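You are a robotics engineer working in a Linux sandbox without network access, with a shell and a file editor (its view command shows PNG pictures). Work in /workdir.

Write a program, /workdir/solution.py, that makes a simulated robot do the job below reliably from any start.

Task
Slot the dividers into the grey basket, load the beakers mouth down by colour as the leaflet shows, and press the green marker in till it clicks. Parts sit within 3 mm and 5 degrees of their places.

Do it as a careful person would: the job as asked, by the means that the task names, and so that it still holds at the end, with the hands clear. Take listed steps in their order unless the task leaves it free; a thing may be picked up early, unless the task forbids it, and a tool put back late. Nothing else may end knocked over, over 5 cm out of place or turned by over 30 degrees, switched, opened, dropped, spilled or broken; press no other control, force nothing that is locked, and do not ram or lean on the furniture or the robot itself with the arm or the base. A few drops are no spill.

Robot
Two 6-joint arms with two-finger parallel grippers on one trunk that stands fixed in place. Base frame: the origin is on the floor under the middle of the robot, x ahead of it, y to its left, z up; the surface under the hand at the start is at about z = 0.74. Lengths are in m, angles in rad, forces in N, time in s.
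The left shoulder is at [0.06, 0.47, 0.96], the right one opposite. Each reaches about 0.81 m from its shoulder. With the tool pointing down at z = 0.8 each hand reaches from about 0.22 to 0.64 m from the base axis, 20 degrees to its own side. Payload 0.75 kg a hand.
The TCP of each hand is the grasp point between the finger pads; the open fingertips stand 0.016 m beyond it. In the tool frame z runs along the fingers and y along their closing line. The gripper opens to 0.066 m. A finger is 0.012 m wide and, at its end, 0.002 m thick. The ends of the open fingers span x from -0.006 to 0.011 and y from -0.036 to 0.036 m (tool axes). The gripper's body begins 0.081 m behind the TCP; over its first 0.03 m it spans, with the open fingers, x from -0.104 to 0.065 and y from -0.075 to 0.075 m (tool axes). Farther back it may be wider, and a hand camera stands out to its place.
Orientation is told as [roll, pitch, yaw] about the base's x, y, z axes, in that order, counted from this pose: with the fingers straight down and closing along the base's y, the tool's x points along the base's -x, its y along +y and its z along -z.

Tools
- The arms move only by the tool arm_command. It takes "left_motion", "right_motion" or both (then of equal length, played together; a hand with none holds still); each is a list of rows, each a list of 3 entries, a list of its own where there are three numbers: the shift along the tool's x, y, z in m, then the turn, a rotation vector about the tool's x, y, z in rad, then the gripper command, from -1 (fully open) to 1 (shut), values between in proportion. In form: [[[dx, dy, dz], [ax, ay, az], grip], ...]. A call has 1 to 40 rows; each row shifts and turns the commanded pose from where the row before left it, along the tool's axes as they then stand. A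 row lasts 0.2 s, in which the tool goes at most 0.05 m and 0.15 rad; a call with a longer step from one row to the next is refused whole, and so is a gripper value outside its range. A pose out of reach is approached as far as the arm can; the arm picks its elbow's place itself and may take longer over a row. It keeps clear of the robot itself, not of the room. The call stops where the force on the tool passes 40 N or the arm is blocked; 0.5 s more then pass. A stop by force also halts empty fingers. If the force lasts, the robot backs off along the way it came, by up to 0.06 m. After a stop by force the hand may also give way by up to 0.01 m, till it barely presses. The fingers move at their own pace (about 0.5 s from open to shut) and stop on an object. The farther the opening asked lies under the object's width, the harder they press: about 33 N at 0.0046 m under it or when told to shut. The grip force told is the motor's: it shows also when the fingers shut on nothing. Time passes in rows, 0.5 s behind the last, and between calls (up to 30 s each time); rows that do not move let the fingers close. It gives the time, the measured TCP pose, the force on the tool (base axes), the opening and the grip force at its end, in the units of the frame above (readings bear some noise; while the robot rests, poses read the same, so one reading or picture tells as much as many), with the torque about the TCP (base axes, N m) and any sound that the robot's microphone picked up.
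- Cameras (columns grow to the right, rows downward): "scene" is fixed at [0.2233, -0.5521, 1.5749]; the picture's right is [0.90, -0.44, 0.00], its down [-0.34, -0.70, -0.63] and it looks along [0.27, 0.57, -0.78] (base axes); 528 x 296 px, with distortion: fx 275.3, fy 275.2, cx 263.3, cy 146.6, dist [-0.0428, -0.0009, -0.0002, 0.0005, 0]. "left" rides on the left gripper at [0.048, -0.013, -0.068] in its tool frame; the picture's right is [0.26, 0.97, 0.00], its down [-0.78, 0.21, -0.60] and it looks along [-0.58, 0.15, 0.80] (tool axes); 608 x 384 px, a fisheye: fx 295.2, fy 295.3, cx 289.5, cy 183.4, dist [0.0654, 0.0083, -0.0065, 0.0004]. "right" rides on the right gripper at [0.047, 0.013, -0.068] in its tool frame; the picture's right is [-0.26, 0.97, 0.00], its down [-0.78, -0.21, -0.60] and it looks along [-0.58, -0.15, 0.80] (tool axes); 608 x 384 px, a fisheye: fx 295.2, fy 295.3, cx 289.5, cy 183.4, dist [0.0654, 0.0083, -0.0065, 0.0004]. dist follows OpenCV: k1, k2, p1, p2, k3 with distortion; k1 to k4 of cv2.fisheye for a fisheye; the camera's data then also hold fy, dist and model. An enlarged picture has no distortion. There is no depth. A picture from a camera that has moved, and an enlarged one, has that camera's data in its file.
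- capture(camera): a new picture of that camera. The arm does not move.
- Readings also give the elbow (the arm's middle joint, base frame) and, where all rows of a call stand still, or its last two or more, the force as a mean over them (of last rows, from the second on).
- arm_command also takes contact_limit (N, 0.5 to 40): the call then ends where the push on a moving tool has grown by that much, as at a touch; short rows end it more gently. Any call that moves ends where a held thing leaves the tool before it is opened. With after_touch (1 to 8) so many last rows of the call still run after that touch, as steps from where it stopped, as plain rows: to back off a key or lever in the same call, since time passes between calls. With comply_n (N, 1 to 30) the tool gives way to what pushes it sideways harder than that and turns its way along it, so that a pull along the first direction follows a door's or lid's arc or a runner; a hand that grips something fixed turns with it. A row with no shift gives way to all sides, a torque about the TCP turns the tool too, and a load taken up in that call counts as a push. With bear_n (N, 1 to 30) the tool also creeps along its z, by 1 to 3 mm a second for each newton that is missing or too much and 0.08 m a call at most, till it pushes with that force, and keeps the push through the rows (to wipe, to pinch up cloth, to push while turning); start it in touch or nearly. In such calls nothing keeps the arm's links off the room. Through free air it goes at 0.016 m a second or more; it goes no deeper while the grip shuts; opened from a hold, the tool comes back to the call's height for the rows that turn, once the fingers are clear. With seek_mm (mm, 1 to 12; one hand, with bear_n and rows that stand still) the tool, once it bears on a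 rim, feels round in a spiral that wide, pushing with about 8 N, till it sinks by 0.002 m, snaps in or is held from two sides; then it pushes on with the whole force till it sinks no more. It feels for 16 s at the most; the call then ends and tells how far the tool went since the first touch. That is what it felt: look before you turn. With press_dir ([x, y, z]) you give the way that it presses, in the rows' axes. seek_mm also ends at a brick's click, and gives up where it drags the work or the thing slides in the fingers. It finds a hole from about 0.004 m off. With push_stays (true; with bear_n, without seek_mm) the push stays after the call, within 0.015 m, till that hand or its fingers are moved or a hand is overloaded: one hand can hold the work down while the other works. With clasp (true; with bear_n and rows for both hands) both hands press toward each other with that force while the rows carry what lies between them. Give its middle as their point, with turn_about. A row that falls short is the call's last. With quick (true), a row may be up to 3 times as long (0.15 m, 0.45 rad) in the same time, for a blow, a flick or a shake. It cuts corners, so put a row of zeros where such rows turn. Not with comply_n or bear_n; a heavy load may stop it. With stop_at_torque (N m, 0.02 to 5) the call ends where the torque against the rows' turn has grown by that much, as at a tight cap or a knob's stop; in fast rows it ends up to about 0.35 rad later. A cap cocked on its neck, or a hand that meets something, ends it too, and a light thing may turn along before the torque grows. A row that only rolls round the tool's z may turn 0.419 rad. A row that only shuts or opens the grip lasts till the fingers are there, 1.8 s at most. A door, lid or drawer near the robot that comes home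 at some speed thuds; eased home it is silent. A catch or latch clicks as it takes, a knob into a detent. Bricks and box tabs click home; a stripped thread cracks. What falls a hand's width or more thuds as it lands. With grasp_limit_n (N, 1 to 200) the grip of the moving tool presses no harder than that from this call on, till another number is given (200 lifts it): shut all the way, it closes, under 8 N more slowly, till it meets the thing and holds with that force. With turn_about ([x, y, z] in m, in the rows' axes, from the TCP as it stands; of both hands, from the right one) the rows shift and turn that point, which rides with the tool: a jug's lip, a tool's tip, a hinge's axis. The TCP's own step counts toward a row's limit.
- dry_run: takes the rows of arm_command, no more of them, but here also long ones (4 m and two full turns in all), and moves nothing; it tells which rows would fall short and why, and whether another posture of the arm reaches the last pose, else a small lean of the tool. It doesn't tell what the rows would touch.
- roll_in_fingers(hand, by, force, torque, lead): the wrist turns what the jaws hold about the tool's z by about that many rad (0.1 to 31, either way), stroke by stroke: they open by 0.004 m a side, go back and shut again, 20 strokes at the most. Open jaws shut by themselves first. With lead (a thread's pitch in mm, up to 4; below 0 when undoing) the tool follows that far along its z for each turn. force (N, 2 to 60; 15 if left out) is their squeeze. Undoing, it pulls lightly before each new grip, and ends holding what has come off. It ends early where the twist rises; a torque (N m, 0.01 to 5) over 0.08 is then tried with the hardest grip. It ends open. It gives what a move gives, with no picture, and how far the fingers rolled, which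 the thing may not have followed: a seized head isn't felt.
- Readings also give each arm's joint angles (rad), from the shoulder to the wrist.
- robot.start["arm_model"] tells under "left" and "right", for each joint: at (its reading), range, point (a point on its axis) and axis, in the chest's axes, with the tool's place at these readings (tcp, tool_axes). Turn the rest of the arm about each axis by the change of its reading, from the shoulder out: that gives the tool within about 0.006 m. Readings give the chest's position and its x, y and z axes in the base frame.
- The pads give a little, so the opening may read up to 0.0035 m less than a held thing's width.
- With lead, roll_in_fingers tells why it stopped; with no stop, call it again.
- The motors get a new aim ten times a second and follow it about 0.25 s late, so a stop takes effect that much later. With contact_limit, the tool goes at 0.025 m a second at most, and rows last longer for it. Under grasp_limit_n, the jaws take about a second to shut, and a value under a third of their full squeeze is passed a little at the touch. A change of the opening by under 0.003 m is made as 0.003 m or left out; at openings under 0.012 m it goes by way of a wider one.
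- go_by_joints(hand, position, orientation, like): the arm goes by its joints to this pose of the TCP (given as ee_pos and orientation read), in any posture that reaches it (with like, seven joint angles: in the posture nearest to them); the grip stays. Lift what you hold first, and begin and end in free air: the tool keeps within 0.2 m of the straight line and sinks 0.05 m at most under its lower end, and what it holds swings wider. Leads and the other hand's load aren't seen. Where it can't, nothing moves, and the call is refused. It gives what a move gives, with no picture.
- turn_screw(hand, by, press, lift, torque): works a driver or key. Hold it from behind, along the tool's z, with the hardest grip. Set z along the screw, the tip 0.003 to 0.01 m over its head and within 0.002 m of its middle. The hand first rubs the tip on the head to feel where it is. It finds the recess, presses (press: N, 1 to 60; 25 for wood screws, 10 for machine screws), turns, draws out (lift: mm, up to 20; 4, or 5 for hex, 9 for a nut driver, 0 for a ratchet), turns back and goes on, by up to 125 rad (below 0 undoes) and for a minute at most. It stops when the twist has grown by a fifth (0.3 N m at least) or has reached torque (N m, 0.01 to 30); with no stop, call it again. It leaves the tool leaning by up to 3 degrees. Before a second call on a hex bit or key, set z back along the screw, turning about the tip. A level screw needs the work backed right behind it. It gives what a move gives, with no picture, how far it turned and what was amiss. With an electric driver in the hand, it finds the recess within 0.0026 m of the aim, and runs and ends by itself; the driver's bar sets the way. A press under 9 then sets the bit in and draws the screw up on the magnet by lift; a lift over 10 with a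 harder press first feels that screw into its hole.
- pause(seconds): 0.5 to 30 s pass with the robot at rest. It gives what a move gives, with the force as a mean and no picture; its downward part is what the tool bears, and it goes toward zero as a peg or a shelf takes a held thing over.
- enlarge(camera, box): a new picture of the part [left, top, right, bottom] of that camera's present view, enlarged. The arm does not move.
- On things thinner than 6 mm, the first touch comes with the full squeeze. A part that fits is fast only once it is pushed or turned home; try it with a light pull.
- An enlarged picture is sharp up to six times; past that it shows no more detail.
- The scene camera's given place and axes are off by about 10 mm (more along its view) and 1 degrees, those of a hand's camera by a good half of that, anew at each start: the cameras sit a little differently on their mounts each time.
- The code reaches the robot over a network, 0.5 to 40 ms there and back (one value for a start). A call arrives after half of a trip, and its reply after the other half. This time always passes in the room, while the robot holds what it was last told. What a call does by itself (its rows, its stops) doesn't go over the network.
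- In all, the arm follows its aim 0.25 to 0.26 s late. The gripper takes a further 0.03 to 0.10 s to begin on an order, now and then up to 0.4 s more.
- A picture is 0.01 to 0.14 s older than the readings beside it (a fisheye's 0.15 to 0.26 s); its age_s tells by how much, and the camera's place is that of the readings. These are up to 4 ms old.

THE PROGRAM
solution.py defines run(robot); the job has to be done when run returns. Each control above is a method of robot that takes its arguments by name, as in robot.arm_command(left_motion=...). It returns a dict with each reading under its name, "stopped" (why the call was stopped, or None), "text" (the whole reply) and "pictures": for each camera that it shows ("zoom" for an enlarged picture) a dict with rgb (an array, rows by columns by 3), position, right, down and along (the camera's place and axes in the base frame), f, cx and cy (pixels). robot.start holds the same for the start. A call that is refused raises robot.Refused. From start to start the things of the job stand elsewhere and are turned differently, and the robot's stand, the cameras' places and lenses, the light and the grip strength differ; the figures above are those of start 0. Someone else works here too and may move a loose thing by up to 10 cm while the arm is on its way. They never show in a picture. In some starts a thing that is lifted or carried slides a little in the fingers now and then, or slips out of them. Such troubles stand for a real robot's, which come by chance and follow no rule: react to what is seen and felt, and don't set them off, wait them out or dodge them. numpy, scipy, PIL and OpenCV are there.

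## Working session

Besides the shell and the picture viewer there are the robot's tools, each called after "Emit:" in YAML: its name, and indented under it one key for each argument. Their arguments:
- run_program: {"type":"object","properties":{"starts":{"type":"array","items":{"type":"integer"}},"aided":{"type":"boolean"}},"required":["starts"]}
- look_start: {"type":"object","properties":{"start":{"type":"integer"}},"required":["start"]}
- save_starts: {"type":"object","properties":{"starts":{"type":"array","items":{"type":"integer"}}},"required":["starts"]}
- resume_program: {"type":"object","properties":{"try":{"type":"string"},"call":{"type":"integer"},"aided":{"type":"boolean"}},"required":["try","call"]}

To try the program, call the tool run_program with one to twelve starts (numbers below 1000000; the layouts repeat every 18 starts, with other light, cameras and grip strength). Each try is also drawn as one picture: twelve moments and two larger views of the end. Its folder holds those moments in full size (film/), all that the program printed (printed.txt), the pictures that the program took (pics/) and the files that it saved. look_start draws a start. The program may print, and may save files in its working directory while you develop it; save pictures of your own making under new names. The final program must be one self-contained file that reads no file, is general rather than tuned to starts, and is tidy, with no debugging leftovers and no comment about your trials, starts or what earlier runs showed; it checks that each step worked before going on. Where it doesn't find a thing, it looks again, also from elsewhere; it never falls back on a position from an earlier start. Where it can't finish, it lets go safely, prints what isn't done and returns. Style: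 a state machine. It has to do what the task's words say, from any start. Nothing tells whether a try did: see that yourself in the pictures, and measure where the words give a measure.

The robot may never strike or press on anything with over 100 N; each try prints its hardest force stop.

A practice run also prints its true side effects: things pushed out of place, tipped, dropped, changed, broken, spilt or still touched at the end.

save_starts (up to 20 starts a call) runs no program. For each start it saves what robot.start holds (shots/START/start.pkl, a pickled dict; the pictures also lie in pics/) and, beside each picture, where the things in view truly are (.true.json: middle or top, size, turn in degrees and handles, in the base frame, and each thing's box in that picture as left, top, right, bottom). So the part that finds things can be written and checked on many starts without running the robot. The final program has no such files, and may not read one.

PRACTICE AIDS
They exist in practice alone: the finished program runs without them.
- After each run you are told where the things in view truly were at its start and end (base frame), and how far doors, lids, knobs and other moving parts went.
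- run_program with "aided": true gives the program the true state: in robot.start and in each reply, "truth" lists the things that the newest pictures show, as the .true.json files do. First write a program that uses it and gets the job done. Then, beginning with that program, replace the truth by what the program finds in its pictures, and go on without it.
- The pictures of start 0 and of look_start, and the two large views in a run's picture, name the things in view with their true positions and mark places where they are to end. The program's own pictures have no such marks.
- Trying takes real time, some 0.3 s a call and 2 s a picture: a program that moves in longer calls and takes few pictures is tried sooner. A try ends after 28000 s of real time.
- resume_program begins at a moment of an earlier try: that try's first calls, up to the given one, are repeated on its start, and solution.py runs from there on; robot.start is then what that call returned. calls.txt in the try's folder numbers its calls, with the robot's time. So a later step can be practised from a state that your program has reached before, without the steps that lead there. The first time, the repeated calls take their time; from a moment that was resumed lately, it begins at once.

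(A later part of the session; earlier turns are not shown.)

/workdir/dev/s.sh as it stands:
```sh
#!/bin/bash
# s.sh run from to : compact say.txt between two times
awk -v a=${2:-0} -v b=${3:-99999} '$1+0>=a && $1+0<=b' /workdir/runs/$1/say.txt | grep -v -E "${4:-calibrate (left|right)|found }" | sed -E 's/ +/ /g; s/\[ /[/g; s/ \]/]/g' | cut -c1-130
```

```bash
cd /workdir && cat src/p3_parts.py
```

```text
# ----------------------------------------------------------------------------------------------
# The parts
# ----------------------------------------------------------------------------------------------

def boxes_hide(boxes, points, eye):
    """Which points have one of the boxes between them and the eye."""
    hidden = np.zeros(len(points), bool)
    way = eye - points + 1e-12
    for low, high in boxes:
        a, b = (low + 3e-4 - points) / way, (high - 3e-4 - points) / way
        near, far = np.minimum(a, b).max(1), np.maximum(a, b).min(1)
        hidden |= (near < far) & (far > 0) & (near < 1)
    return hidden


def box_distance(box, points):
    return np.max(np.maximum(box[0] - points, points - box[1]), -1)


class Part:
    """A thing on the table: its pose T in the base frame, its looks and the room that it takes."""

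    faint, enough, spacing, colour = 0.025, 0.2, 0, None
    unfinished = fixed = False
    settings = 0
    least_match, least_count, overreach = 0.6, 60, 0.0

    def __init__(self, name, T):
        self.name, self.T = name, T

    place = property(lambda self: self.T[:3, 3])

    @classmethod
    def good(cls, fit):
        return fit.match > cls.least_match and fit.count >= cls.least_count

    def corners(self, margin=0.0):
        """Corners of a box round the part, in the base frame."""
        boxes = np.array(self.boxes)
        return apply(self.T, box_corners([boxes[:, 0].min(0) - margin, boxes[:, 1].max(0) + margin]))

    def image(self, view):
        return view.grey

    def hides(self, points, eye):
        return boxes_hide(self.boxes, points, eye)

    def clearance(self, points):
        """How far points of the base frame stay from the part."""
        local = apply(inverse(self.T), points)
        return np.min([box_distance(box, local) for box in self.boxes], 0)

    def visible(self, view, T, others, edges=None):
        """The edges that a view shows if the part's pose in the camera's frame is T."""
        eye = inverse(T)[:3, 3]
        edges = self.edges(eye) if edges is None else edges
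        edges = edges[((unit(eye - edges.point) * edges.face).sum(1) > 0.08) | ~edges.face.any(1)]
        edges = edges[view.usable(view.project(apply(T, edges.point)))]
        if self.spacing:
            placed = edges.moved(T)
            length = np.linalg.norm(view.project(placed.point + self.spacing * placed.along) - view.project(placed.point), axis=1)
            edges = edges[(edges.point @ [711.3, 1013.7, 1309.1]) % 1 < length / 2.5]
        for other in others:
            if other is not self:
                into = inverse(other.T) @ view.pose
                edges = edges[~self.lost_to(other, edges.moved(into @ T), into[:3, 3])]
        return edges

    def lost_to(self, other, edges, eye):
        """Which edges, given in another part's frame, that part hides, or lies behind in the same colour."""
        lost = other.hides(edges.point, eye)
        if self.colour and other.colour == self.colour:
            lost |= other.hides(edges.point, edges.point + 3 * (edges.point - eye))
        return lost

    def probe(self, view, others, points):
        """The pixels of those of some points on the part that a view shows."""
        points = apply(self.T, points)
        for other in others:
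            if other is not self:
                points = points[~other.hides(apply(inverse(other.T), points), (inverse(other.T) @ view.pose)[:3, 3])]
        uv = view.pixels_of(points)
        return uv[view.usable(uv)]

    def scale(self, view, T):
        """Pixels a metre at the part."""
        return view.focal[0] / np.linalg.norm(apply(T, self.middle))

    def refine(self, view, T, others, sigma, doubt=0.002):
        """Fits the part near the pose T in the camera's frame."""
        least = max(1.2, view.focal[0] / 500)
        spans = np.geomspace(np.clip(doubt * self.scale(view, T), 2 * least, 25), least, 5)
        return fit_edges(view, lambda T: self.visible(view, T, others), T, sigma, spans, self.image(view),
                         self.faint, self.enough)

    def search(self, view, T, others, moves, step, count=1):
        """The best of the poses T @ move, which lie about a step apart."""
        edges = self.visible(view, T, others)
        if len(edges) < 8:
            return [T]
        blur = np.clip(0.6 * step * self.scale(view, T), 1, 8)
        scores = search_edges(view, edges[::1 + len(edges) // 400], T, moves, blur, self.image(view), self.enough)
        return [T @ move for move in best_apart(moves, scores, count, 4 * step)]

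    def locate(self, view, others, reach, swing=0.0, lean=0.004, lift=0.0007):
        """Fits the part as it stands, within some reach and turn of its pose. Gives its pose and the fit."""
        T, step = inverse(view.pose) @ self.T, max(0.0012, reach / 10)
        moves = level_moves(reach, step, swing, step / 0.1)
        fits = [self.refine(view, start, others, [0.003, 0.003, lift, lean, 0.004, 0.02], 1.5 * step)
                for start in [T] + self.search(view, T, others, moves, step, 2)]
        fit = max(fits, key=lambda fit: fit.match + 0.02 * (fit is fits[0]))
        return view.pose @ fit.T, fit

    def locate_held(self, view, others, across):
        """Fits the part as it may have slid and turned between the pads; across is the doubt along their closing line."""
        T, ticks, to_pinch = inverse(view.pose) @ self.T, np.arange(-7, 8), np.eye(6)
        to_pinch[:3, 3:] = np.cross(np.eye(3), self.pinch).T
        prior = to_pinch.T @ sureness(0.005, across, 0.005, 0.008, 0.08, 0.003) @ to_pinch
        fits = [self.refine(view, T, others, prior, 0.0025)]
        for step, tip_step in ((0.0018, self.tip_step), (0.003, 2.5 * self.tip_step)):
            moves = np.array([shift(step * x, 0, step * z) @ about(self.pinch, pose(rot([0, tip_step * tip, 0])))
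                              for x, z, tip in itertools.product(ticks, ticks, ticks)])
            fits += [self.refine(view, start, others, prior, 1.4 * step) for start in self.search(view, T, others, moves, step, 2)]
            fit = max(fits, key=lambda fit: fit.match + 0.03 * (fit is fits[0]))
            if fit.match > self.least_match + 0.1:
                break
        return view.pose @ fit.T, fit

    def share(self, view, T, others, edges=None):
        """How many edges a view could show of the part at the pose T, and the share that it does show."""
        edges = self.visible(view, T, others, edges)
        if not len(edges):
            return 0, 0.0
        uv, normal, signed = edge_frames(view, edges, T)
        near = max(1, view.focal[0] / 400)
        offset, strength = find_steps(self.image(view), uv, normal, signed, 2 * near, self.enough)
        return len(edges), np.mean((np.abs(offset) < near) & (strength > 1.5 * self.faint))


class Basket(Part):
    """The body's edges leave out the boss, so that they fit from both ends."""

    middle, width, opening, squeeze = RIM / 2 * UP, WALL, 0.024, 200
    least_match, least_count = 0.66, 100
    rim = box_corners([[*-BASKET_HALF, RIM], [*BASKET_HALF, RIM]])[::2]

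    def __init__(self, T):
        super().__init__('basket', T)
        self.body, self.boss, self.boxes = Edges(), Edges(), [BOSS]
        for i, j in itertools.product(range(-6, 7), repeat=2):
            self.body.rectangle([*(GRID_PITCH * [i, j]), FLOOR], [GRID_HOLE[0] / 2, 0, 0], [0, GRID_HOLE[1] / 2, 0],
                                1, UP, 1, 0.2)
        for axis, sign in itertools.product((0, 1), (-1, 1)):
            self._add_wall(axis, sign * np.eye(3)[axis], np.eye(3)[1 - axis])
        self.boss.arc(SOCKET_RADIUS, 0, np.arange(16) * np.pi / 8, 1)
        self.boss = self.boss.moved(shift(SOCKET))
        (x, y0, _), (_, y1, _) = BOSS
        for a, b in (((x, y0 + 0.003), (x, y1 - 0.003)), ((-x, y0 + 0.003), (-x, y1 - 0.003)),
                     ((x + 0.003, y0), (-x - 0.003, y0))):
            self.boss.line([*a, RIM], [*b, RIM], 0.003)

    def _add_wall(self, axis, out, along):
        outer, half, pitch = BASKET_HALF[axis], BASKET_HALF[1 - axis], CELL_PITCH[1 - axis]
        inner, top = outer - WALL, RIM * UP
        for a, b in ((-half, -0.016), (0.016, half)) if axis else ((-half, half),):
            self.body.line(out * outer + along * a + top, out * outer + along * b + top, 0.005)
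        self.body.line(out * inner - along * (half - WALL) + top, out * inner + along * (half - WALL) + top, 0.005)
        for cell, k in itertools.product((-1, 1) if axis else (-1, 0, 1), (-1, 0, 1)):
            for depth, face in ((inner, -out), (outer, out)):
                self.body.rectangle(out * depth + along * (cell * pitch + k * 0.014) + 0.0273 * UP,
                                    along * 0.004, 0.0133 * UP, 0.009, face, weight=0.6)
        for groove, k in itertools.product((-0.5, 0.5), (-0.0077, -0.0027, 0.0027, 0.0077)):
            foot = out * (inner - 0.005) + along * (groove * pitch + k)
            self.body.line(foot + 0.01 * UP, foot + 0.045 * UP, 0.009, -out, weight=0.6)
        corners = np.array([out * inner - along * half, out * outer + along * half + top])
        self.boxes.append(np.array([corners.min(0), corners.max(0)]))

    def edges(self, eye):
        return self.body[~self.hides(self.body.point, eye)]

    def fit(self, view, T, others, doubt=0.003, tilt=0.01):
        """Fits the basket near the pose T in the camera's frame, which may be off by doubt and tilt."""
        def shape(T):
            edges = self.visible(view, T, others)
            return edges[view.colours.vivid[tuple(np.int32(view.project(apply(T, edges.point)) + 0.5).T[::-1])] < 0.5]

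        def outline(T):
            edges = shape(T)
            return edges[edges.weight >= 1]

        edges = outline(T) if doubt > 0.012 else shape(T)
        if len(edges) < 30:
            return Fit(T)
        scale, step = self.scale(view, T), max(0.0015, doubt / 8)
        moves = level_moves(doubt, step, min(4 * doubt, 0.1), step / 0.11)
        scores = search_edges(view, edges[::1 + len(edges) // 400], T, moves, max(1.0, 0.6 * step * scale))
        sigma = [doubt + 0.002] * 3 + [tilt, tilt, tilt + 2 * doubt]
        fits = []
        for move in best_apart(moves, scores, 1 if doubt < 0.005 else 3, 0.006):
            start = T @ move
            if tilt > 0.02:
                start = fit_edges(view, outline, start, sigma, np.array([7, 5, 3, 2]) * 0.001 * scale, enough=0.4).T
            fits.append(fit_edges(view, shape, start, sigma, (max(2.5, 0.0025 * scale), 2.5, 1.5, 1.2)))
        best = best_fit(fits)
        if doubt > 0.007 and best.match > 0.4:
            for step in ((1, 0), (-1, 0), (0, 1), (0, -1)):
                fits.append(fit_edges(view, shape, best.T @ shift(*(GRID_PITCH * step), 0), sigma, (2.5, 1.5, 1.2)))
        return best_fit(fits)

    def fit_by_grid(self, view, T):
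        """Fits the empty basket from a very rough pose: locks on to the floor's grid outwards from one spot, and
        then finds by the walls which of its holes is which.
        """
        on_floor = np.abs(self.body.point[:, 2] - FLOOR) < 0.001
        edges = self.visible(view, T, [], self.body[on_floor & ~self.hides(self.body.point, inverse(T)[:3, 3])])
        if len(edges) < 100:
            return Fit(T)
        spot = edges.point.mean(0)
        radii = np.linalg.norm(edges.point - spot, axis=1)
        moves = np.array([about(spot, move) for move in level_moves(0.0075, 0.0015, 0.25, 0.05)])
        T = T @ moves[search_edges(view, edges[radii < 0.035], T, moves, 1.0).argmax()]
        for radius in (0.035, 0.05, 0.07, 0.1):
            T = fit_edges(view, lambda T: edges[radii < radius], T, [0.01] * 3 + [0.05] * 3, (2.5, 2)).T
        moves = np.array([shift(*(GRID_PITCH * step), 0) for step in itertools.product(range(-4, 5), repeat=2)])
        walls = self.visible(view, T, [])
        scores = search_edges(view, walls[walls.point[:, 2] > FLOOR + 0.001], T, moves, 1.5)
        fits = [fit_edges(view, lambda T: self.visible(view, T, []), T @ move, [0.005] * 3 + [0.03] * 3, (3, 2.5, 1.5, 1.2))
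                for move in best_apart(moves, scores, 3, 0.001)]
        return best_fit(fits)

    def boss_evidence(self, view, T, others):
        """Above zero if the boss is at the end where the pose T has it, below zero if at the other."""
        seen = [self.share(view, T @ way, others, self.boss) for way in (np.eye(4), HALF_TURN)]
        here, there = ((share - 0.45) * count / len(self.boss) for count, share in seen)
        return here - there

    @staticmethod
    def candidates(view):
        """Rough poses of patches that have the basket's size and colour."""
        colours = view.colours
        like = np.clip(np.minimum((-colours.level - 0.12) / 0.15, colours.cold / 0.06), 0, 1)
        like = np.where(colours.vivid > 0.5, 0.5, like * (colours.level > -1.5))
        plan = Plan(view, TABLE + RIM / 2, (0.15, -0.40), (0.85, 0.55))

        def square(x, y):
            size = np.maximum(np.abs(x), np.abs(y))
            return (size < 0.115) - 1.5 * ((size > 0.125) & (size < 0.15))

        spots = plan.match(plan.of(np.float32(like - 0.4)), square, 0.21, np.arange(18) * np.pi / 36, 2, 0.06, 0.1)
        return [flat_pose(x, y, yaw + quarter) for x, y, yaw in spots for quarter in (0, np.pi / 2)]


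class Stand(Part):
    """The wooden board whose clips hold the dividers along its x."""

    middle, faint, enough = np.zeros(3), 0.012, 0.05

    def __init__(self, T):
        super().__init__('stand', T)
        self.boxes = [np.array([[*-STAND_HALF, 0], [*STAND_HALF, STAND_FLOOR]])]

    def image(self, view):
        return np.maximum(view.colours.excess['yellow'], 0)

    def edges(self, eye):
        edges = Edges()
        edges.rectangle([0, 0, 0], [STAND_HALF[0], 0, 0], [0, STAND_HALF[1], 0], 0.004, (0, 0, 0), -1)
        edges.rows[:, 2] = STAND_FLOOR * (((eye - edges.point) * edges.bright).sum(1) > 0)
        return edges

    def lost_to(self, other, edges, eye):
        """The outline is also lost where the board shows as a mere sliver."""
        return other.hides(edges.point, eye) | other.hides(edges.point + 0.006 * edges.bright, eye)

    def stock(self, view):
        """The dividers that the clips seem to hold, going by their colour."""
        slots, found = [self.T @ shift(0, k * STAND_PITCH, STAND_FLOOR) for k in (-1.5, -0.5, 0.5, 1.5)], []
        for T in sorted(slots, key=lambda T: np.linalg.norm(T[:3, 3] - view.pose[:3, 3])):
            for divider in (Divider(colour, T) for colour in DIVIDER_LENGTH):
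                seen, share = divider.coloured(view, found)
                if seen > 0.3 and share > 0.75:
                    found.append(divider)
        return found

    @classmethod
    def find(cls, view):
        """The stand that fits a view best together with its dividers, and the share of its edges that match."""
        best, highest = (None, 0.0), 12
        for rough, quarter in itertools.product(cls.candidates(view), (0, np.pi / 2)):
            stand = cls(rough @ turn(quarter))
            for start in stand.search(view, inverse(view.pose) @ stand.T, [], level_moves(0.03, 0.003, 0.09, 0.03), 0.003, 3):
                stand = cls(levelled(view.pose @ start))
                stand.T = levelled(stand.locate(view, [], 0.002)[0])
                stand.T = levelled(stand.locate(view, stand.stock(view), 0.008, 0.02)[0])
                stock = stand.stock(view)
                T, fit = stand.locate(view, stock, 0.002)
                merit = fit.match * np.sqrt(fit.count) * (2 + sum(divider.colour == 'black' for divider in stock))
                if merit > highest:
                    best, highest = (cls(levelled(T)), fit.match), merit
        return best

    @staticmethod
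    def candidates(view):
        """Rough poses of patches that have the board's size and colour."""
        yellow = view.colours.strength['yellow']
        plan = Plan(view, TABLE + STAND_FLOOR, (0.15, -0.10), (0.95, 0.85))

        def board(x, y):
            beyond = np.maximum(np.abs(x) - STAND_HALF[0], np.abs(y) - STAND_HALF[1])
            return (beyond < 0) - 2.0 * ((beyond > 0.003) & (beyond < 0.025))

        wood = plan.of(np.float32((yellow > 0.2) & (yellow < 0.7))) + 0.2 * ~plan.seen
        return [flat_pose(*found) for found in plan.match(wood, board, 0.17, np.arange(45) * np.pi / 45, 2, 0.05, 0.15)]


class Divider(Part):
    """A plate with nine windows and two slots, which open upwards in a black one and downwards in a white one."""

    middle, spacing = DIVIDER_HEIGHT / 2 * UP, 0.0015
    pinch, width, opening, squeeze, tip_step = 0.035 * UP, DIVIDER_THICKNESS, 0.026, 200, 0.02
    turns, tilts = np.array([0, np.pi]), np.arange(-8, 15) * 0.05
    least_match, play = 0.42, (0.012, 0.04)

    def __init__(self, colour, T):
        super().__init__(colour + ' divider', T)
        self.colour, self.half = colour, DIVIDER_LENGTH[colour] / 2
        pitch, height, thick = DIVIDER_PITCH[colour], DIVIDER_HEIGHT, DIVIDER_THICKNESS / 2
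        self.boxes = [np.array([[-self.half, -thick, 0], [self.half, thick, height]])]
        self.feet = np.array([[-self.half, 0, 0], [self.half, 0, 0]])
        self.windows = np.array([cell * pitch + k * 0.016 for cell in (-1, 0, 1) for k in (-1, 0, 1)])
        self.sides = Edges()
        for x in self.windows:
            self.sides.rectangle([x, 0, 0.022], [0.0045, 0, 0], 0.01 * UP, self.spacing, (0, 0, 0), -1, 0.6)
        slotted, plain, out = (height, 0, UP) if colour == 'black' else (0, height, -UP)
        self.sides.line([0.003 - self.half, 0, plain], [self.half - 0.003, 0, plain], self.spacing, bright=-out)
        self.sides.line([0.006 - pitch / 2, 0, slotted], [pitch / 2 - 0.006, 0, slotted], self.spacing, bright=out)
        for sign in (-1, 1):
            way = np.array([sign, 0, 0])
            self.sides.line(way * (pitch / 2 + 0.006) + slotted * UP, way * (self.half - 0.003) + slotted * UP, self.spacing,
                            bright=out)
            self.sides.line(way * self.half + 0.003 * UP, way * self.half + (height - 0.003) * UP, self.spacing, bright=way)
            for wall in (-1, 1):
                foot = way * (pitch / 2 + wall * 0.0027) + slotted * UP
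                self.sides.line(foot - 0.006 * out, foot - 0.021 * out, self.spacing, bright=-wall * way, weight=0.6)

    def image(self, view):
        return view.grey if self.colour == 'black' else np.ascontiguousarray(view.log_rgb[..., 2])

    def coloured(self, view, others):
        """How much of the plate's upper band a view could show, and the share of that which has its colour."""
        band = np.linspace([0.004 - self.half, 0, 0.040], [self.half - 0.004, 0, 0.040], 100)
        uv = self.probe(view, others, band)
        level, yellow = lookup(view.colours.level, uv), lookup(view.colours.strength['yellow'], uv)
        right = level < -0.75 if self.colour == 'black' else (level > -0.6) & (yellow < 0.22)
        return len(uv) / len(band), right.mean() if len(uv) else 0.0

    def edges(self, eye):
        """Outlines, which lie on the far face where a rim looks at the eye, and the creases before those."""
        sides = self.sides
        near = np.array([0, np.sign(eye[1]) * DIVIDER_THICKNESS / 2, 0])
        sight = eye - sides.point
        facing = (sight * sides.bright).sum(1)
        depth = DIVIDER_THICKNESS * np.abs(sight) / (abs(eye[1]) + 1e-6)
        outer = (np.abs(sides.point[:, 0]) > self.half - 1e-4) | (np.abs(sides.point[:, 2] - 0.022) > 0.0219)
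        through = outer | ((depth[:, 0] < 0.0045) & (depth[:, 2] < 0.008))
        wide = np.abs(facing) / np.linalg.norm(sight, axis=1) ** 2 > 2
        outline, crease = Edges(), Edges()
        outline.add(sides.point + np.where(facing > 0, -1, 1)[:, None] * near, sides.along,
                    sides.bright * (through & (self.colour == 'black'))[:, None], sides.weight)
        crease.add(sides.point + near, sides.along, weight=sides.weight / 2)
        return outline[through | (facing <= 0)] + crease[(facing > 0) & wide]


class Round(Part):
    """A solid of revolution, told from its background by its colour.

    Of its profile, pairs of radius and height, every second piece is a plain cone.
    """

    faint, enough, tip_step = 0.013, 0.1, 0.04
    turns, tilts = np.arange(32) * np.pi / 16, np.arange(19) * 0.05
    least_match, least_count, play = 0.65, 30, (0.0, 0.004)

    def __init__(self, name, colour, T, profile):
        super().__init__(name, T)
        self.colour, self.profile = colour, np.array(profile)
        self.height = self.profile[-1, 1]
        self.middle = self.height / 2 * UP
        self.boxes = [np.array([[-1, -1, 0], [1, 1, 0]]) * self.radius(0) + np.outer([0, self.height], UP)]
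        self.width = 2 * self.radius(self.pinch[2])

    def radius(self, z):
        return np.interp(z, self.profile[:, 1], self.profile[:, 0])

    def image(self, view):
        return np.maximum(view.colours.excess[self.colour], -0.02)

    def edges(self, eye):
        """The outline: where a piece of the surface that faces the eye meets one that does not."""
        bearing, spread = np.arctan2(eye[1], eye[0]), np.hypot(eye[0], eye[1]) + 1e-9
        corners = np.vstack([[0, 0], self.profile, [0, self.height]])
        normals = unit(np.diff(corners, axis=0))[:, ::-1] * [1, -1]
        bias = (normals * ([0, eye[2]] - corners[:-1])).sum(1)
        angles = (np.arange(96) + 0.5) * np.pi / 48
        facing = np.outer(normals[:, 0] * spread, np.cos(angles)) + bias[:, None] > 0
        edges = Edges()
        for k, (radius, z) in enumerate(self.profile):
            edges.arc(radius, z, bearing + angles[facing[k] != facing[k + 1]], -1)
        for k in range(1, len(self.profile), 2):
            cosine = -bias[k] / (normals[k, 0] * spread)
            for out in heading(bearing + np.arccos(cosine) * np.array([1, -1])) if abs(cosine) < 1 else ():
                edges.line(*(radius * out + z * UP for radius, z in corners[k:k + 2]), corners[1, 0] / 12, bright=-out)
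        return edges

    def coloured(self, view, others):
        """How much of the part's top a view could show, and the share of that which has its colour."""
        ring = self.radius(self.height) * heading(np.arange(12) * np.pi / 6)
        top = np.vstack([0.3 * ring, 0.7 * ring]) + self.height * UP
        uv = self.probe(view, others, top)
        return len(uv) / len(top), lookup(np.float32(view.colours.mask(self.colour)), uv).mean() if len(uv) else 0.0

    def hides(self, points, eye):
        way = eye - points
        nearest = -(points[:, :2] * way[:, :2]).sum(1) / ((way[:, :2] ** 2).sum(1) + 1e-12)
        ends = (np.array([[0], [self.height]]) - points[:, 2]) / (way[:, 2] + 1e-12)
        first, last = np.maximum(ends.min(0), 0), np.minimum(ends.max(0), 1)
        closest = points + way * np.clip(nearest, first, last)[:, None]
        return (first < last) & (np.hypot(*closest.T[:2]) < self.radius(closest[:, 2]) + 0.002)

    def clearance(self, points):
        x, y, z = np.moveaxis(apply(inverse(self.T), points), -1, 0)
        return np.maximum(np.hypot(x, y) - self.radius(z), np.maximum(z - self.height, -z))

    def candidates(self, view, floor, count):
        """Rough poses at which the part could stand on a floor, going by colour alone."""
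        own = np.float32(view.colours.mask(self.colour))
        covered = np.maximum(own, 0.8 * np.float32(view.colours.vivid > 0.6))
        score = 1.0
        for z, image in ((self.height, own), (self.height / 2, covered), (0, covered)):
            plan = Plan(view, floor + z, step=self.radius(self.height) / 7)
            size = 2 * round(0.9 * self.radius(z) / plan.step) + 1
            disc = np.float32(cv2.getStructuringElement(cv2.MORPH_ELLIPSE, (size, size)))
            unseen = np.float32(~plan.seen) * (0.5 if z == self.height else 0.7)
            score = score * cv2.filter2D(plan.of(image) + unseen, -1, disc / disc.sum())
        score *= cv2.blur(plan.of(own), (4 * size,) * 2) < 0.55 * cv2.blur(np.float32(plan.seen), (4 * size,) * 2)
        return [flat_pose(x, y, 0, floor) for x, y in plan.peaks(score, count, 1.2 * self.radius(self.height), 0.45)]


class Beaker(Round):
    pinch, opening, squeeze, feet = 0.072 * UP, 0.062, 20, np.zeros((1, 3))
    overreach = 0.012

    def __init__(self, colour, T):
        super().__init__(colour + ' beaker', colour, T, BEAKER_PROFILE)


class Marker(Round):
    pinch, opening, squeeze, tilts = 0.0105 * UP, 0.028, 200, np.arange(-13, 16) * 0.05
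    feet, unfinished = np.array([-PIN_LENGTH * UP]), True

    def __init__(self, T):
        super().__init__('green marker', 'green', T, CAP_PROFILE)
```

```bash
cd /workdir && cat src/p4_arm.py
```

```text
# ----------------------------------------------------------------------------------------------
# Arms
# ----------------------------------------------------------------------------------------------

LINK = 0.303
WRIST_TO_TCP = 0.2
WRIST_REACH = 0.602
JOINT_STIFFNESS = np.array([43.0, 265.0, 227.0, 10.4, 37.0, 10.4])
OPEN_GAP = 0.066

# Middles of balls, 0.045 m in radius, that cover the hand.
HAND_BALLS = np.array([(0, 0, -0.015), (0, 0.04, -0.09), (0, -0.04, -0.09), (0.035, 0, -0.08), (-0.07, 0, -0.11), (0, 0, -0.15)])


class Trouble(Exception):
    """A step did not go as it should."""


class Slipped(Trouble):
    """What the hand held has left it."""


class Chain:
    """The kinematics of one arm, from the robot's own model."""

    USED = [0, 1, 3, 4, 5, 6]

    def __init__(self, model, chest):
        self.at, self.limits = np.array(model['at'])[self.USED], np.array(model['range'])[self.USED]
        self.points = np.array(model['point'])[self.USED] + chest
        self.axes = unit(np.array(model['axis'])[self.USED])
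        self.home = pose(Rotation.from_matrix(np.transpose(model['tool_axes'])).as_matrix(), chest + model['tcp'])
        self.shoulder = self.points[1]

    def _walk(self, q):
        T, frames = np.eye(4), []
        for R, point in zip(rot(self.axes * (q - self.at)[:, None]), self.points):
            frames.append(T)
            T = T @ pose(R, point - R @ point)
        return T @ self.home, np.array(frames)

    def tool(self, q):
        return self._walk(q)[0]

    def jacobian(self, q):
        T, frames = self._walk(q)
        axes = np.einsum('kij,kj->ki', frames[:, :3, :3], self.axes)
        points = np.einsum('kij,kj->ki', frames[:, :3, :3], self.points) + frames[:, :3, 3]
        return T, np.hstack([np.cross(axes, T[:3, 3] - points), axes]).T

    def solve(self, goal, q):
        """The joint angles near q that come closest to a pose, and how far they miss it."""
        for _ in range(25):
            T, J = self.jacobian(q)
            error = np.r_[goal[:3, 3] - T[:3, 3], rotvec(goal @ inverse(T))]
            if np.abs(error).max() < 2e-6:
                break
            step = np.linalg.solve(J.T @ J + 1e-6 * np.eye(6), J.T @ error)
            q = q + step / max(1, np.abs(step).max() / 0.25)
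            q[2] = max(q[2], 0.24)
        return q, np.abs(error).max()

    def to_polar(self, T):
        """Bearing, radius and height of the wrist; then the tool's swing and spin against that bearing."""
        x, y, z = apply(T, [0, 0, -WRIST_TO_TCP]) - self.shoulder
        bearing = np.arctan2(y, x)
        local = rot(-bearing * UP) @ T[:3, :3] @ TOOL_DOWN
        axis = np.cross(UP, local[:, 2])
        swing = unit(axis) * np.arctan2(np.linalg.norm(axis), local[2, 2])
        return np.array([bearing, np.hypot(x, y), z, swing[0], swing[1], yaw_of(rot(-swing) @ local)])

    def from_polar(self, polar):
        bearing, radius, height, swing_x, swing_y, spin = polar
        R = rot(bearing * UP) @ rot([swing_x, swing_y, 0]) @ rot(spin * UP) @ TOOL_DOWN
        return pose(R, self.shoulder + radius * heading(bearing) + height * UP + WRIST_TO_TCP * R[:, 2])

    def _wrist(self, T):
        """Bearing, elevation and distance of the wrist from the shoulder, and how much farther it could go."""
        x, y, z = np.moveaxis(T[..., :3, 3] - WRIST_TO_TCP * T[..., :3, 2] - self.shoulder, -1, 0)
        elevation, distance = np.arctan2(z, np.hypot(x, y)), np.sqrt(x * x + y * y + z * z)
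        reach = np.minimum(WRIST_REACH, 2 * LINK * np.cos(np.maximum(0.21 - elevation, 0)))
        return np.arctan2(y, x), elevation, distance, reach - distance

    def spare(self, T):
        return self._wrist(T)[3]

    def _forearm(self, T):
        bearing, elevation, distance, _ = self._wrist(T)
        slope = (elevation - np.arccos(np.minimum(distance / (2 * LINK), 1)))[..., None]
        return heading(bearing) * np.cos(slope) + UP * np.sin(slope)

    def bulk(self, T):
        """Middles of balls that cover the hand and the forearm, at any array of poses."""
        hand = np.einsum('...ij,nj->...ni', T[..., :3, :3], HAND_BALLS) + T[..., None, :3, 3]
        wrist = T[..., None, :3, 3] - WRIST_TO_TCP * T[..., None, :3, 2]
        return np.concatenate([hand, wrist - np.linspace(0, LINK, 6)[:, None] * self._forearm(T)[..., None, :]], -2)

    def posture(self, T):
        """The forearm's roll, the wrist's bend and the hand's spin at any array of poses."""
        forearm, axis = self._forearm(T), T[..., :3, 2]
        hinge = unit(np.cross(forearm, axis))
        roll = np.arccos(np.clip((hinge * heading(self._wrist(T)[0] + np.pi / 2)).sum(-1), -1, 1))
        spin = np.arctan2((hinge * T[..., :3, 0]).sum(-1), (hinge * T[..., :3, 1]).sum(-1))
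        return roll, np.arccos(np.clip((forearm * axis).sum(-1), -1, 1)), spin

    def slack(self, T):
        """How much farther than these poses the wrist could go; below zero they are out of reach."""
        bearing, elevation, distance, spare = self._wrist(T)
        roll, bend, spin = self.posture(T)
        easy = (roll < 1.3) & (bend > 0.4) & (bend < 2.05) & (np.abs(spin) < 2.85 - 0.35 * roll)
        return np.where(easy & (np.abs(bearing) < 1.75) & (distance * np.cos(elevation) > 0.2), spare, -1.0)

    def lean_in(self, T, pivot, spare=0.002):
        """The pose T, leant towards the shoulder about a pivot just as far as the reach demands."""
        axis = unit(np.cross(pivot - self.shoulder, UP))
        for angle in np.arange(0, 0.6, 0.004):
            leant = about(pivot, pose(rot(angle * axis))) @ T
            if self.spare(leant) >= spare:
                break
        return leant


class Friction:
    """Learns how far each joint stays behind its command: a sag, and a band against its way of moving."""

    BAND = np.radians([0.10, 0.85, 0.36, 0.15, 0.2, 0.2])
    SCATTER = np.radians([0.08, 0.12, 0.15, 0.13, 0.15, 0.14])

    def __init__(self):
        self.state = np.column_stack([np.zeros(6), self.BAND])
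        self.spread = np.array([np.diag([band, 0.25 * band]) ** 2 for band in self.BAND])

    def lag(self, way):
        return self.state[:, 0] + way * self.state[:, 1]

    def loosen(self, travel):
        self.spread[:, 0, 0] += (self.BAND * (0.04 + np.minimum(1.2 * travel, 0.7))) ** 2

    def learn(self, lag, way, sliding):
        surprise = lag - self.lag(way)
        for joint in np.flatnonzero((way != 0) & (sliding | (way * surprise > -self.SCATTER))):
            h, spread = np.array([1, way[joint]]), self.spread[joint]
            gain = spread @ h / (h @ spread @ h + self.SCATTER[joint] ** 2)
            change = surprise[joint] if sliding[joint] else surprise[joint] + way[joint] * self.SCATTER[joint]
            self.state[joint] += gain * change
            self.spread[joint] = spread - np.outer(gain, h @ spread)


class Arm:
    """Moves a hand to true poses, allowing for the joints' offsets and friction."""

    def __init__(self, robot, side):
        start = robot.start
        self.robot, self.side = robot, side
        self.chain = Chain(start['arm_model'][side], np.array(start['chest position']))
        self.rest = tool_pose(self.chain.shoulder + [0.3, 0, 0.04], 0, 0)
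        self.offsets, self.grip, self.sounds = np.zeros(6), -1.0, []
        self.load = self.hold = None
        self._take(start)
        self.lens = View(start['pictures'][side])
        self.mount = self.finger_mount = self.told_mount = inverse(self.tool) @ self.lens.pose
        self.command = self.q.copy()
        self.friction = Friction()

    tool = property(lambda self: self.chain.tool(self.q + self.offsets))
    camera = property(lambda self: self.tool @ self.mount)
    gap = property(lambda self: self.reply[self.side + '_finger_gap'])
    holds = property(lambda self: self.load is not None and self.gap > max(0.0012, self.load.width - 0.008))

    def _take(self, reply):
        self.reply = reply
        R = Rotation.from_euler('xyz', reply[self.side + '_orientation']).as_matrix() @ TOOL_DOWN
        rough = np.array(reply[self.side + '_joint angles'])[Chain.USED]
        self.q = self.chain.solve(pose(R, reply[self.side + '_ee_pos']), rough)[0]
        if reply.get('heard'):
            self.sounds.append(reply['heard'])
        if self.load:
            self.load.T = self.tool @ self.hold

    def _check_load(self):
        if self.load and not self.holds:
            raise Slipped(f'the {self.load.name} has left the {self.side} hand')

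    def _send(self, rows, **options):
        self._take(self.robot.arm_command(**{self.side + '_motion': rows}, **options))
        note('lag', self.side, self.q, self.command, self.reply[self.side + '_ft_force'], self.reply[self.side + '_wrist_torque'])
        stopped = bool(self.reply['stopped']) or 'short by' in self.reply['text']
        if stopped:
            self.command = self.q + self.friction.lag(0)
            self.friction.loosen(1)
        self._check_load()
        return not stopped

    def _joint_path(self, path):
        q, angles = self.q + self.offsets, []
        for T in path:
            q, miss = self.chain.solve(T, q)
            read = q - self.offsets
            if miss > 0.001 or np.any(read < self.chain.limits[:, 0]) or np.any(read > self.chain.limits[:, 1]):
                raise Trouble(f'a pose is out of the {self.side} arm\'s reach')
            angles.append(read)
        return angles

    def follow(self, path, free=True, rest=1, **options):
        """Leads the tool through true poses, one a row, and tells whether it got through them all.

        Free moves, which touch nothing, also teach the arm how far its joints lag.
        """
        angles = self._joint_path(path)
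        rows, last = [], self.chain.tool(self.command)
        way, farthest, turning = np.zeros(6), self.q, self.q
        for q in angles:
            moving = (np.abs(q - farthest) > 7e-4) | ((q - farthest) * way > 0)
            turning = np.where(moving & (np.sign(q - farthest) != way), farthest, turning)
            way, farthest = np.where(moving, np.sign(q - farthest), way), np.where(moving, q, farthest)
            self.command = q + self.friction.lag(way)
            self.command[2] = max(self.command[2], 0.26)
            T = self.chain.tool(self.command)
            rows += self._rows(inverse(last) @ T)
            last = T
        rows += self._rows(np.eye(4)) * rest
        self.friction.loosen(np.abs(angles[-1] - self.q)[:3].max())
        for first in range(0, len(rows), 40):
            if not self._send(rows[first:first + 40], **options):
                return False
        if free:
            self.friction.learn(self.command - self.q, way, (self.q - turning) * way > 0.0015)
        return True

    def _rows(self, step):
        way, turn = step[:3, 3], rotvec(step)
        count = int(max(np.linalg.norm(way) / 0.049, np.linalg.norm(turn) / 0.148)) + 1
        return [[(rot(-turn * i / count) @ way / count).tolist(), (turn / count).tolist(), float(self.grip)]
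                for i in range(count)]

    def _go(self, path, **options):
        if not self.follow(path, **options):
            raise Trouble(f'the {self.side} arm was stopped on its way')

    def line(self, goal, step=0.012, **options):
        """Goes straight to a pose."""
        start = self.tool
        way, angles = goal[:3, 3] - start[:3, 3], rotvec(goal @ inverse(start))
        count = int(max(np.linalg.norm(way) / step, np.linalg.norm(angles) / (5 * step))) + 1
        self._go([between(start, goal, k / count) for k in range(1, count + 1)], **options)

    def hoist(self, T, height, step=0.012, **options):
        """Goes straight up or down to some height above the pose T, leaning only where the reach demands it."""
        now = self.tool[2, 3] - T[2, 3]
        self._go([self.above(T, h) for h in np.linspace(now, height, int(abs(height - now) / step) + 2)[1:]], **options)

    def arc(self, goal, step=0.04):
        """A path to a pose that leads round the shoulder without dipping, and starts and ends gently."""
        start = self.tool
        a, b = self.chain.to_polar(start), self.chain.to_polar(goal)
        change, length = b - a, np.linalg.norm(goal[:3, 3] - start[:3, 3])
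        angle = max(np.linalg.norm(change[3:5]), abs(change[5] + change[0]), abs(change[5]))
        count, path = int(max(length / step, angle / (3.2 * step))) + 2, []
        for s in 0.5 - 0.5 * np.cos(np.arange(1, count) / count * np.pi):
            polar = a + s * change
            polar[2] += max(0, start[2, 3] + s * (goal[2, 3] - start[2, 3]) - self.chain.from_polar(polar)[2, 3])
            polar[1] = min(polar[1], np.sqrt(WRIST_REACH ** 2 - polar[2] ** 2))
            path.append(self.chain.from_polar(polar))
        return np.array(path + [goal])

    def swing(self, goal):
        self._go(self.arc(goal))

    def above(self, T, height):
        """The pose T, raised by some height and leant in if it would be out of reach there."""
        raised = shift(0, 0, height) @ T
        return self.chain.lean_in(raised, raised[:3, 3] - 0.05 * UP)

    def miss(self, goal, point=PINCH):
        """How far the tool is from a pose: the shift of a point in its frame and the turn, in the base's axes."""
        return np.r_[apply(goal, point) - apply(self.tool, point), rotvec(goal @ inverse(self.tool))]

    def _jacobian(self, point):
        tool, J = self.chain.jacobian(self.q + self.offsets)
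        J[:3] += np.cross(J[3:].T, tool[:3, :3] @ point).T
        return J

    def settle(self, goal, points=(PINCH,), level=0.0008, height=0.002, tries=7):
        """Corrects the tool's pose in free air, sparing the joints, until some points in its frame are at their goals."""
        weight = np.array([0.0002, 0.0002, 0.0008, 0.008, 0.008, 0.005] * len(points)) ** -2
        for attempt in range(tries + 1):
            errors = np.array([self.miss(goal, point) for point in points])
            worst = max(np.hypot(*errors.T[:2]).max() / level, np.abs(errors[:, 2]).max() / height,
                        np.linalg.norm(errors[0, 3:]) / 0.02)
            there = worst < 1 + max(0, attempt - 3) / 5
            if there or attempt == tries:
                say('  settle', attempt, errors[:, :3].ravel() * 1e3)
                return there
            J = np.vstack([self._jacobian(point) for point in points])
            change = np.linalg.solve(J.T @ (J * weight[:, None]) + np.eye(6) / 0.015 ** 2, J.T @ (weight * errors.ravel()))
            self.follow([self.chain.tool(self.q + self.offsets + change)])

    def lower(self, goal, point=PINCH, step=0.007, within=0.001, most=0.008):
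        """Sinks straight to a pose in short steps, pressing lightly at most, and tells whether it got there."""
        extra = 0.0
        for _ in range(40):
            height = -self.miss(goal, point)[2]
            if height < within:
                return True
            wanted = max(height - step, 0)
            if extra > most or not self.follow([shift(0, 0, wanted - extra) @ goal], free=False):
                break
            extra = max(extra + np.clip(0.6 * (-self.miss(goal, point)[2] - wanted), -0.002, 0.003), -0.002)
        return False

    def push(self, goal, force, point=PINCH, rows=4):
        """Bears straight down with a force at the pose goal, by leading each joint as far as it will yield."""
        strain = self._jacobian(point)[2] * -force / JOINT_STIFFNESS
        target = self._joint_path([goal])[0] + strain + self.friction.lag(np.tanh(strain / Friction.BAND))
        poses = [self.chain.tool(self.command + s * (target - self.command)) for s in np.linspace(0, 1, rows + 1)]
        self.command = target
        return self._send(sum((self._rows(inverse(a) @ b) for a, b in zip(poses, poses[1:])), []) + self._rows(np.eye(4)))

    def relax(self):
        """Takes the strain out of the joints, so that the hand stays where it is when it lets go."""
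        self.push(self.tool, 0.0, rows=2)

    def wait(self, seconds=0.5):
        self._take(self.robot.pause(seconds=seconds))

    def set_gap(self, gap, squeeze=200):
        self.grip, self.load = float(np.clip(1 - 2 * gap / OPEN_GAP, -1, 1)), None
        self._send(self._rows(np.eye(4)), grasp_limit_n=squeeze)

    def bear(self, part, T):
        """Notes that the fingers hold a part, which is at the pose T now."""
        self.load, self.hold, part.T = part, inverse(self.tool) @ T, T

    def frame(self, points):
        """The box of this hand's picture that holds some points, or None if enlarging would not pay."""
        uv, size = self.lens.project(apply(inverse(self.camera), points)), self.lens.size
        low, high = np.clip(uv.min(0) - 12, 0, size), np.clip(uv.max(0) + 12, 0, size)
        half = np.minimum(np.maximum((high - low) / 2, max(52, 0.3 * np.max(high - low))), size / 2)
        middle = np.clip((low + high) / 2, half, size - half)
        return np.int32(np.r_[middle - half, middle + half]).tolist() if half.max() < 190 else None

    def look(self, points=None):
        """A picture from this hand's camera with the fingers masked, enlarged round some points if any are given."""
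        self.wait()
        self._check_load()
        box = None if points is None else self.frame(points)
        if box is None:
            view = View(self.robot.capture(camera=self.side)['pictures'][self.side])
        else:
            view = View(self.robot.enlarge(camera=self.side, box=box)['pictures']['zoom'])
        view.arm, view.q, view.pose = self, self.q, self.camera
        block_fingers(view, self.mount, self.gap)
        return view


class Calibration:
    """Finds the joints' offsets and the cameras' mounts from the hands' views of the basket.

    The unknowns are twelve for each arm and the basket's (x, y, yaw).
    """

    ARM_SIGMA = np.r_[np.radians([1.2, 0.5, 0.6, 2.5, 1.2, 1.5]), [0.0004] * 3, [0.006] * 3]
    FIT_SIGMA = np.r_[[0.0002] * 3, [0.0012] * 3]

    def __init__(self, arms, basket):
        self.arms, self.sightings = list(arms), []
        self.x = np.r_[np.zeros(24), basket[0, 3], basket[1, 3], yaw_of(basket)]
        self._solve()

    basket = property(lambda self: flat_pose(*self.x[24:]))

    def _columns(self, arm):
        return np.r_[12 * self.arms.index(arm) + np.arange(12), 24, 25, 26]

    def _error(self, arm, q, T):
        """How a sighting differs from the basket's expected pose, and the slope of that."""
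        x, basket = self.x[self._columns(arm)], self.basket
        tool, J = arm.chain.jacobian(q + x[:6])
        error = pose_vector(inverse(tool @ small_pose(x[6:12]) @ arm.finger_mount @ T) @ basket)
        twists = np.hstack([J, np.kron(np.eye(2), tool[:3, :3])])
        twists[:3] += np.cross(twists[3:].T, basket[:3, 3] - tool[:3, 3]).T
        return error, np.kron(np.eye(2), basket[:3, :3].T) @ np.hstack([-twists, np.eye(6)[:, [0, 1, 5]]])

    def _expected_spread(self, view):
        J, columns = self._error(view.arm, view.q, inverse(view.pose) @ self.basket)[1], self._columns(view.arm)
        return J @ self.covariance[np.ix_(columns, columns)] @ J.T

    def _fit_spread(self, fit):
        return 9 * np.linalg.inv(fit.information + np.eye(6)) + np.diag(self.FIT_SIGMA ** 2)

    def doubt(self, view):
        """How far the basket may lie from where a view should show it: shift and turn."""
        sigma = np.sqrt(np.diag(self._expected_spread(view)))
        return np.clip(2.5 * sigma[:3].max(), 0.003, 0.03), max(2 * sigma[3:].max(), 0.01)

    def surprise(self, view, fit):
        """How many standard deviations a fit lies from the basket's expected pose."""
        error = self._error(view.arm, view.q, fit.T)[0]
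        return np.sqrt(error @ np.linalg.solve(self._fit_spread(fit) + self._expected_spread(view), error))

    def add(self, view, fit):
        self.sightings.append((view.arm, view.q, fit.T, np.linalg.inv(self._fit_spread(fit))))
        self._solve()

    def _solve(self):
        prior = np.r_[self.ARM_SIGMA, self.ARM_SIGMA, 0.05, 0.05, 0.3] ** -2
        for _ in range(3):
            H, pull = np.diag(prior), np.r_[-prior[:24] * self.x[:24], 0, 0, 0]
            for arm, q, T, weight in self.sightings:
                (error, J), columns = self._error(arm, q, T), self._columns(arm)
                weight = weight / (1 + error @ weight @ error / 60)
                H[np.ix_(columns, columns)] += J.T @ weight @ J
                pull[columns] -= J.T @ weight @ error
            self.covariance = np.linalg.inv(H)
            self.x = self.x + self.covariance @ pull
        for arm, x in zip(self.arms, self.x[:24].reshape(2, 12)):
            arm.offsets, arm.mount = x[:6], small_pose(x[6:]) @ arm.finger_mount
```

```bash
cd /workdir && ls dev runs | head -80; dev/s.sh 020_start38 1420 1560 'settle' | cut -c1-220
```

```text
dev:
base.py
e1.py
e2.py
e3.py
ed.py
fing.py
fing2.py
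kin.pkl
kin.py
lay.py
lib.py
meas1.py
meas2.py
meas3.py
meas4.py
meas5.py
mont.py
reach.py
s.sh
st.py
sum.py
t_acc.py
t_b.py
t_b2.py
t_b3.py
t_basket.py
t_c.py
t_cal.py
t_cal1.py
t_cal2.py
t_d.py
t_e.py
t_e2.py
t_fric.py
t_g.py
t_h.py
t_h2.py
t_kin.py
t_kin2.py
t_l.py
t_pl.py
t_plan.py
t_s.py
t_s2.py
t_s3.py
t_s4.py
t_scan.py
t_tr.py
t_v.py
v.py
vis0.py
wrap.py
x1.py
x2.py
x3.py
x4.py
x5.py

runs:
002_start9
003_start1
003_start10
003_start13
003_start15
003_start19
003_start2
003_start22
003_start27
003_start3
003_start4
003_start5
003_start7
004_start13
005_start13
006_start12
006_start17
006_start26
006_start34
007_start3
1427.2 sight green marker 0.98 122 [1. 1.] [2.13 -1.26 0. 0. 0. -0.] True
1433.7 gap 20.400000000000002 [-0.7 -1.03 0.31 -1.63 -2.06 7.24]
1435.2 INSERT
1449.9 basket left 0.92 25 [-1. -0.02 0.1 0.44 -0.07 0.34]
1449.9 basket left 0.00 0 [-0. 0. -0. 0. 0. 0.]
1451.0 basket right 0.66 178 [1.07 1.04 -1.02 -0.6 1.03 -1.01]
1452.2 held left 0.99 73 [-0.74 0.06 -0.05 -0.64 -7.47 -0.]
1457.2 basket left 0.00 0 [-0. 0. -0. 0. 0. 0.]
1457.2 basket left 0.00 0 [-0. 0. -0. 0. 0. 0.]
1458.3 basket right 0.66 134 [1.46 -0.65 1.79 -0.23 0.95 -2.69]
1458.3 basket right 0.67 134 [1.49 -0.72 1.97 -0.09 0.69 -3.16]
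1459.7 held left 0.81 62 [0.02 0.26 -3.96 1.85 -8.16 0.]
1465.7 in [0.07 0.01 -5.78 -2.09 -0.78 1.34]
1467.7 PRESS
1471.2 basket left 0.93 28 [-0.58 0.43 0.47 -0.01 0.21 -3.84]
1471.2 basket left 0.00 0 [-0. 0. -0. 0. 0. 0.]
1472.4 basket right 0.68 151 [1.91 0.46 0.03 -0.13 0.7 -5.32]
1472.4 socket 0.35 44 [-0.03 -0.81 1.54]
1473.6 basket right 0.92 221 [1.25 1.26 0.36 1.97 -1.49 -2.67]
1473.6 socket 0.37 39 [-0.34 0.27 5.13]
1473.6 TROUBLE the marker has not clicked
1473.6 RECOVER
1491.2 basket left 0.91 140 [-0. 0.06 -0.47 0.52 0.39 -1.68]
1491.2 socket 0.54 30 [-0.26 -0.27 5.94]
1491.2 sight green marker 0.88 30 [0.21 1.] [-1.19 -1.01 0. 0. 0. -0.] True
1491.2 found green marker [433.1 -83.87 754.]
1491.2 CHOOSE
1491.2 INSPECT
1494.3 basket left 0.75 174 [0.24 0.04 -0.22 0.98 0.71 -1.23]
1494.3 sight red beaker 0.00 0 [1. 0.94] [-0. 0. 0. 0. 0. -0.] False
1494.3 sight blue beaker 0.83 129 [1. 1.] [0.17 0.4 0. 0. 0. 0.] True
1494.3 sight yellow beaker 0.90 123 [1. 1.] [-0.7 -0.34 0. 0. 0. 0.01] True
1494.3 sight blue beaker 0.93 98 [1. 1.] [0.26 0.19 0. 0. 0. -0.] True
1494.3 sight yellow beaker 0.81 92 [1. 1.] [-0.37 -0.54 0. 0. 0. -0.] True
1497.8 basket left 0.84 98 [0.16 -0.74 -0.93 -0.6 0.81 2.68]
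1497.8 sight blue beaker 0.92 138 [1. 1.] [0.11 -0.17 0. 0. 0. 0.] True
1497.8 sight red beaker 1.00 101 [0.92 1.] [-0.63 0.39 0. 0. 0. -0.] True
1497.8 sight yellow beaker 0.91 87 [0.88 1.] [0.25 -0.33 0. 0. 0. -0.] True
1501.3 basket left 0.82 161 [-0.89 1.07 0.04 0.5 0.19 0.11]
1501.3 sight green marker 0.65 44 [0.38 1.] [5.32 10.84 0. 0. 0. -0.] False
1501.3 gone green marker [433.1 -83.87 754.]
1501.3 socket 0.73 91 [-0.81 -1.27 5.51]
1501.3 sight red beaker 1.00 141 [1. 1.] [-0.24 -0.32 0. 0. 0. 0.01] True
1512.0 basket right 0.86 149 [0.25 -0.66 -0.5 -1.62 -0.15 0.66]
1512.0 sight red beaker 0.87 112 [1. 1.] [0.13 -0.31 0. 0. 0. 0.] True
1512.0 CHOOSE
1512.0 move right green marker from [417.47 -49.84 798.] to [417.47 -49.84 792.] final tilt 0.00
1512.0 PICK
1519.4 sight green marker 0.35 44 [1. 0.88] [4.46 -1.25 0. 0. 0. 0.] False
1524.9 basket right 0.85 173 [0.75 0.13 -0.13 -1.96 1.3 -0.84]
1524.9 socket 0.33 25 [-0.03 -0.93 -2.72]
1524.9 sight green marker 0.00 0 [0. 0.] [-0. 0. 0. 0. 0. 0.] False
1524.9 sight green marker 0.76 26 [0.17 1.] [-0.18 3.14 0. 0. 0. -0.] False
1524.9 sight blue beaker 0.14 3 [1. 1.] [-0.2 -0.14 0. 0. 0. 0.] False
1524.9 CHOOSE
1524.9 SCAN
1528.7 socket 0.37 28 [0.3 -0.37 -1.06]
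1528.7 sight green marker 1.00 10 [0. 0.] [-6.81 -2.76 0. 0. 0. -0.] False
1532.3 socket 0.29 13 [0.72 -0.05 5.47]
1536.0 socket 0.51 23 [-0.04 -0.13 -3.55]
1536.0 sight green marker 0.00 0 [0. 0.] [0. 0. 0. 0. 0. 0.] False
1536.0 sight green marker 0.00 0 [0. 0.] [0. 0. 0. 0. 0. 0.] False
1540.1 socket 0.00 0 [-0. -0. 0.]
1546.7 socket 0.54 67 [-0.1 -0.21 4.8]
1546.7 sight green marker 0.88 64 [0.92 0.99] [5.25 -10.42 0. 0. 0. 0.] True
1546.7 found green marker [440.82 -88.13 754.]
1546.7 CHOOSE
1546.7 move right green marker from [440.82 -88.13 754.] to [418.13 -49.88 792.] final tilt 0.00
1546.7 PICK
1559.7 sight green marker 0.00 0 [1. 0.] [0. 0. 0. 0. 0. -0.] False
1559.7 gone green marker [440.82 -88.13 754.]
1559.7 socket 0.41 26 [-0.27 0.09 1.52]
1559.7 sight green marker 0.00 0 [0. 0.] [-0. 0. 0. 0. 0. -0.] False
1559.7 sight green marker 0.00 0 [0. 0.] [-0. 0. 0. 0. 0. -0.] False
1559.7 CHOOSE
1559.7 SCAN
```

```bash
cd /workdir/dev && cat v.py | head -50; S=0.8 python3 v.py 020_start38 1459.7 1472.4 1473.6 1519.4
```

```text
# v.py run t1 t2 ... : pictures at these times with the fits made in them
from lib import *
log=load(sys.argv[1]); V=[e for e in log if e[0]=='view']; F=fits_of(log); ims=[]
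for a in sys.argv[2:]:
    t=float(a); e=min(V,key=lambda e:abs(e[4]['clock']-t)); v=view_of(e); im=bright(v.rgb,0.65).copy()
    for f in F:
        if f[0] is e:
            p=make(f[1],f[3]); v2=v; T=inverse(f[4] if len(f)>4 else v.pose)@p.T
            for u in v.project(apply(T,p.visible(v,T,[]).point)): im[int(u[1]+.5):int(u[1]+2.5),int(u[0]+.5):int(u[0]+2.5)]=(255,0,255) if 'red' not in p.name else (0,255,255)
    cv2.putText(im,'%s %.1f'%(e[1],e[4]['clock']),(4,16),0,0.55,(0,255,0),2); ims.append(im)
mont(ims,3 if len(ims)!=4 else 2,scale=float(os.environ.get('S',0.9)))
```

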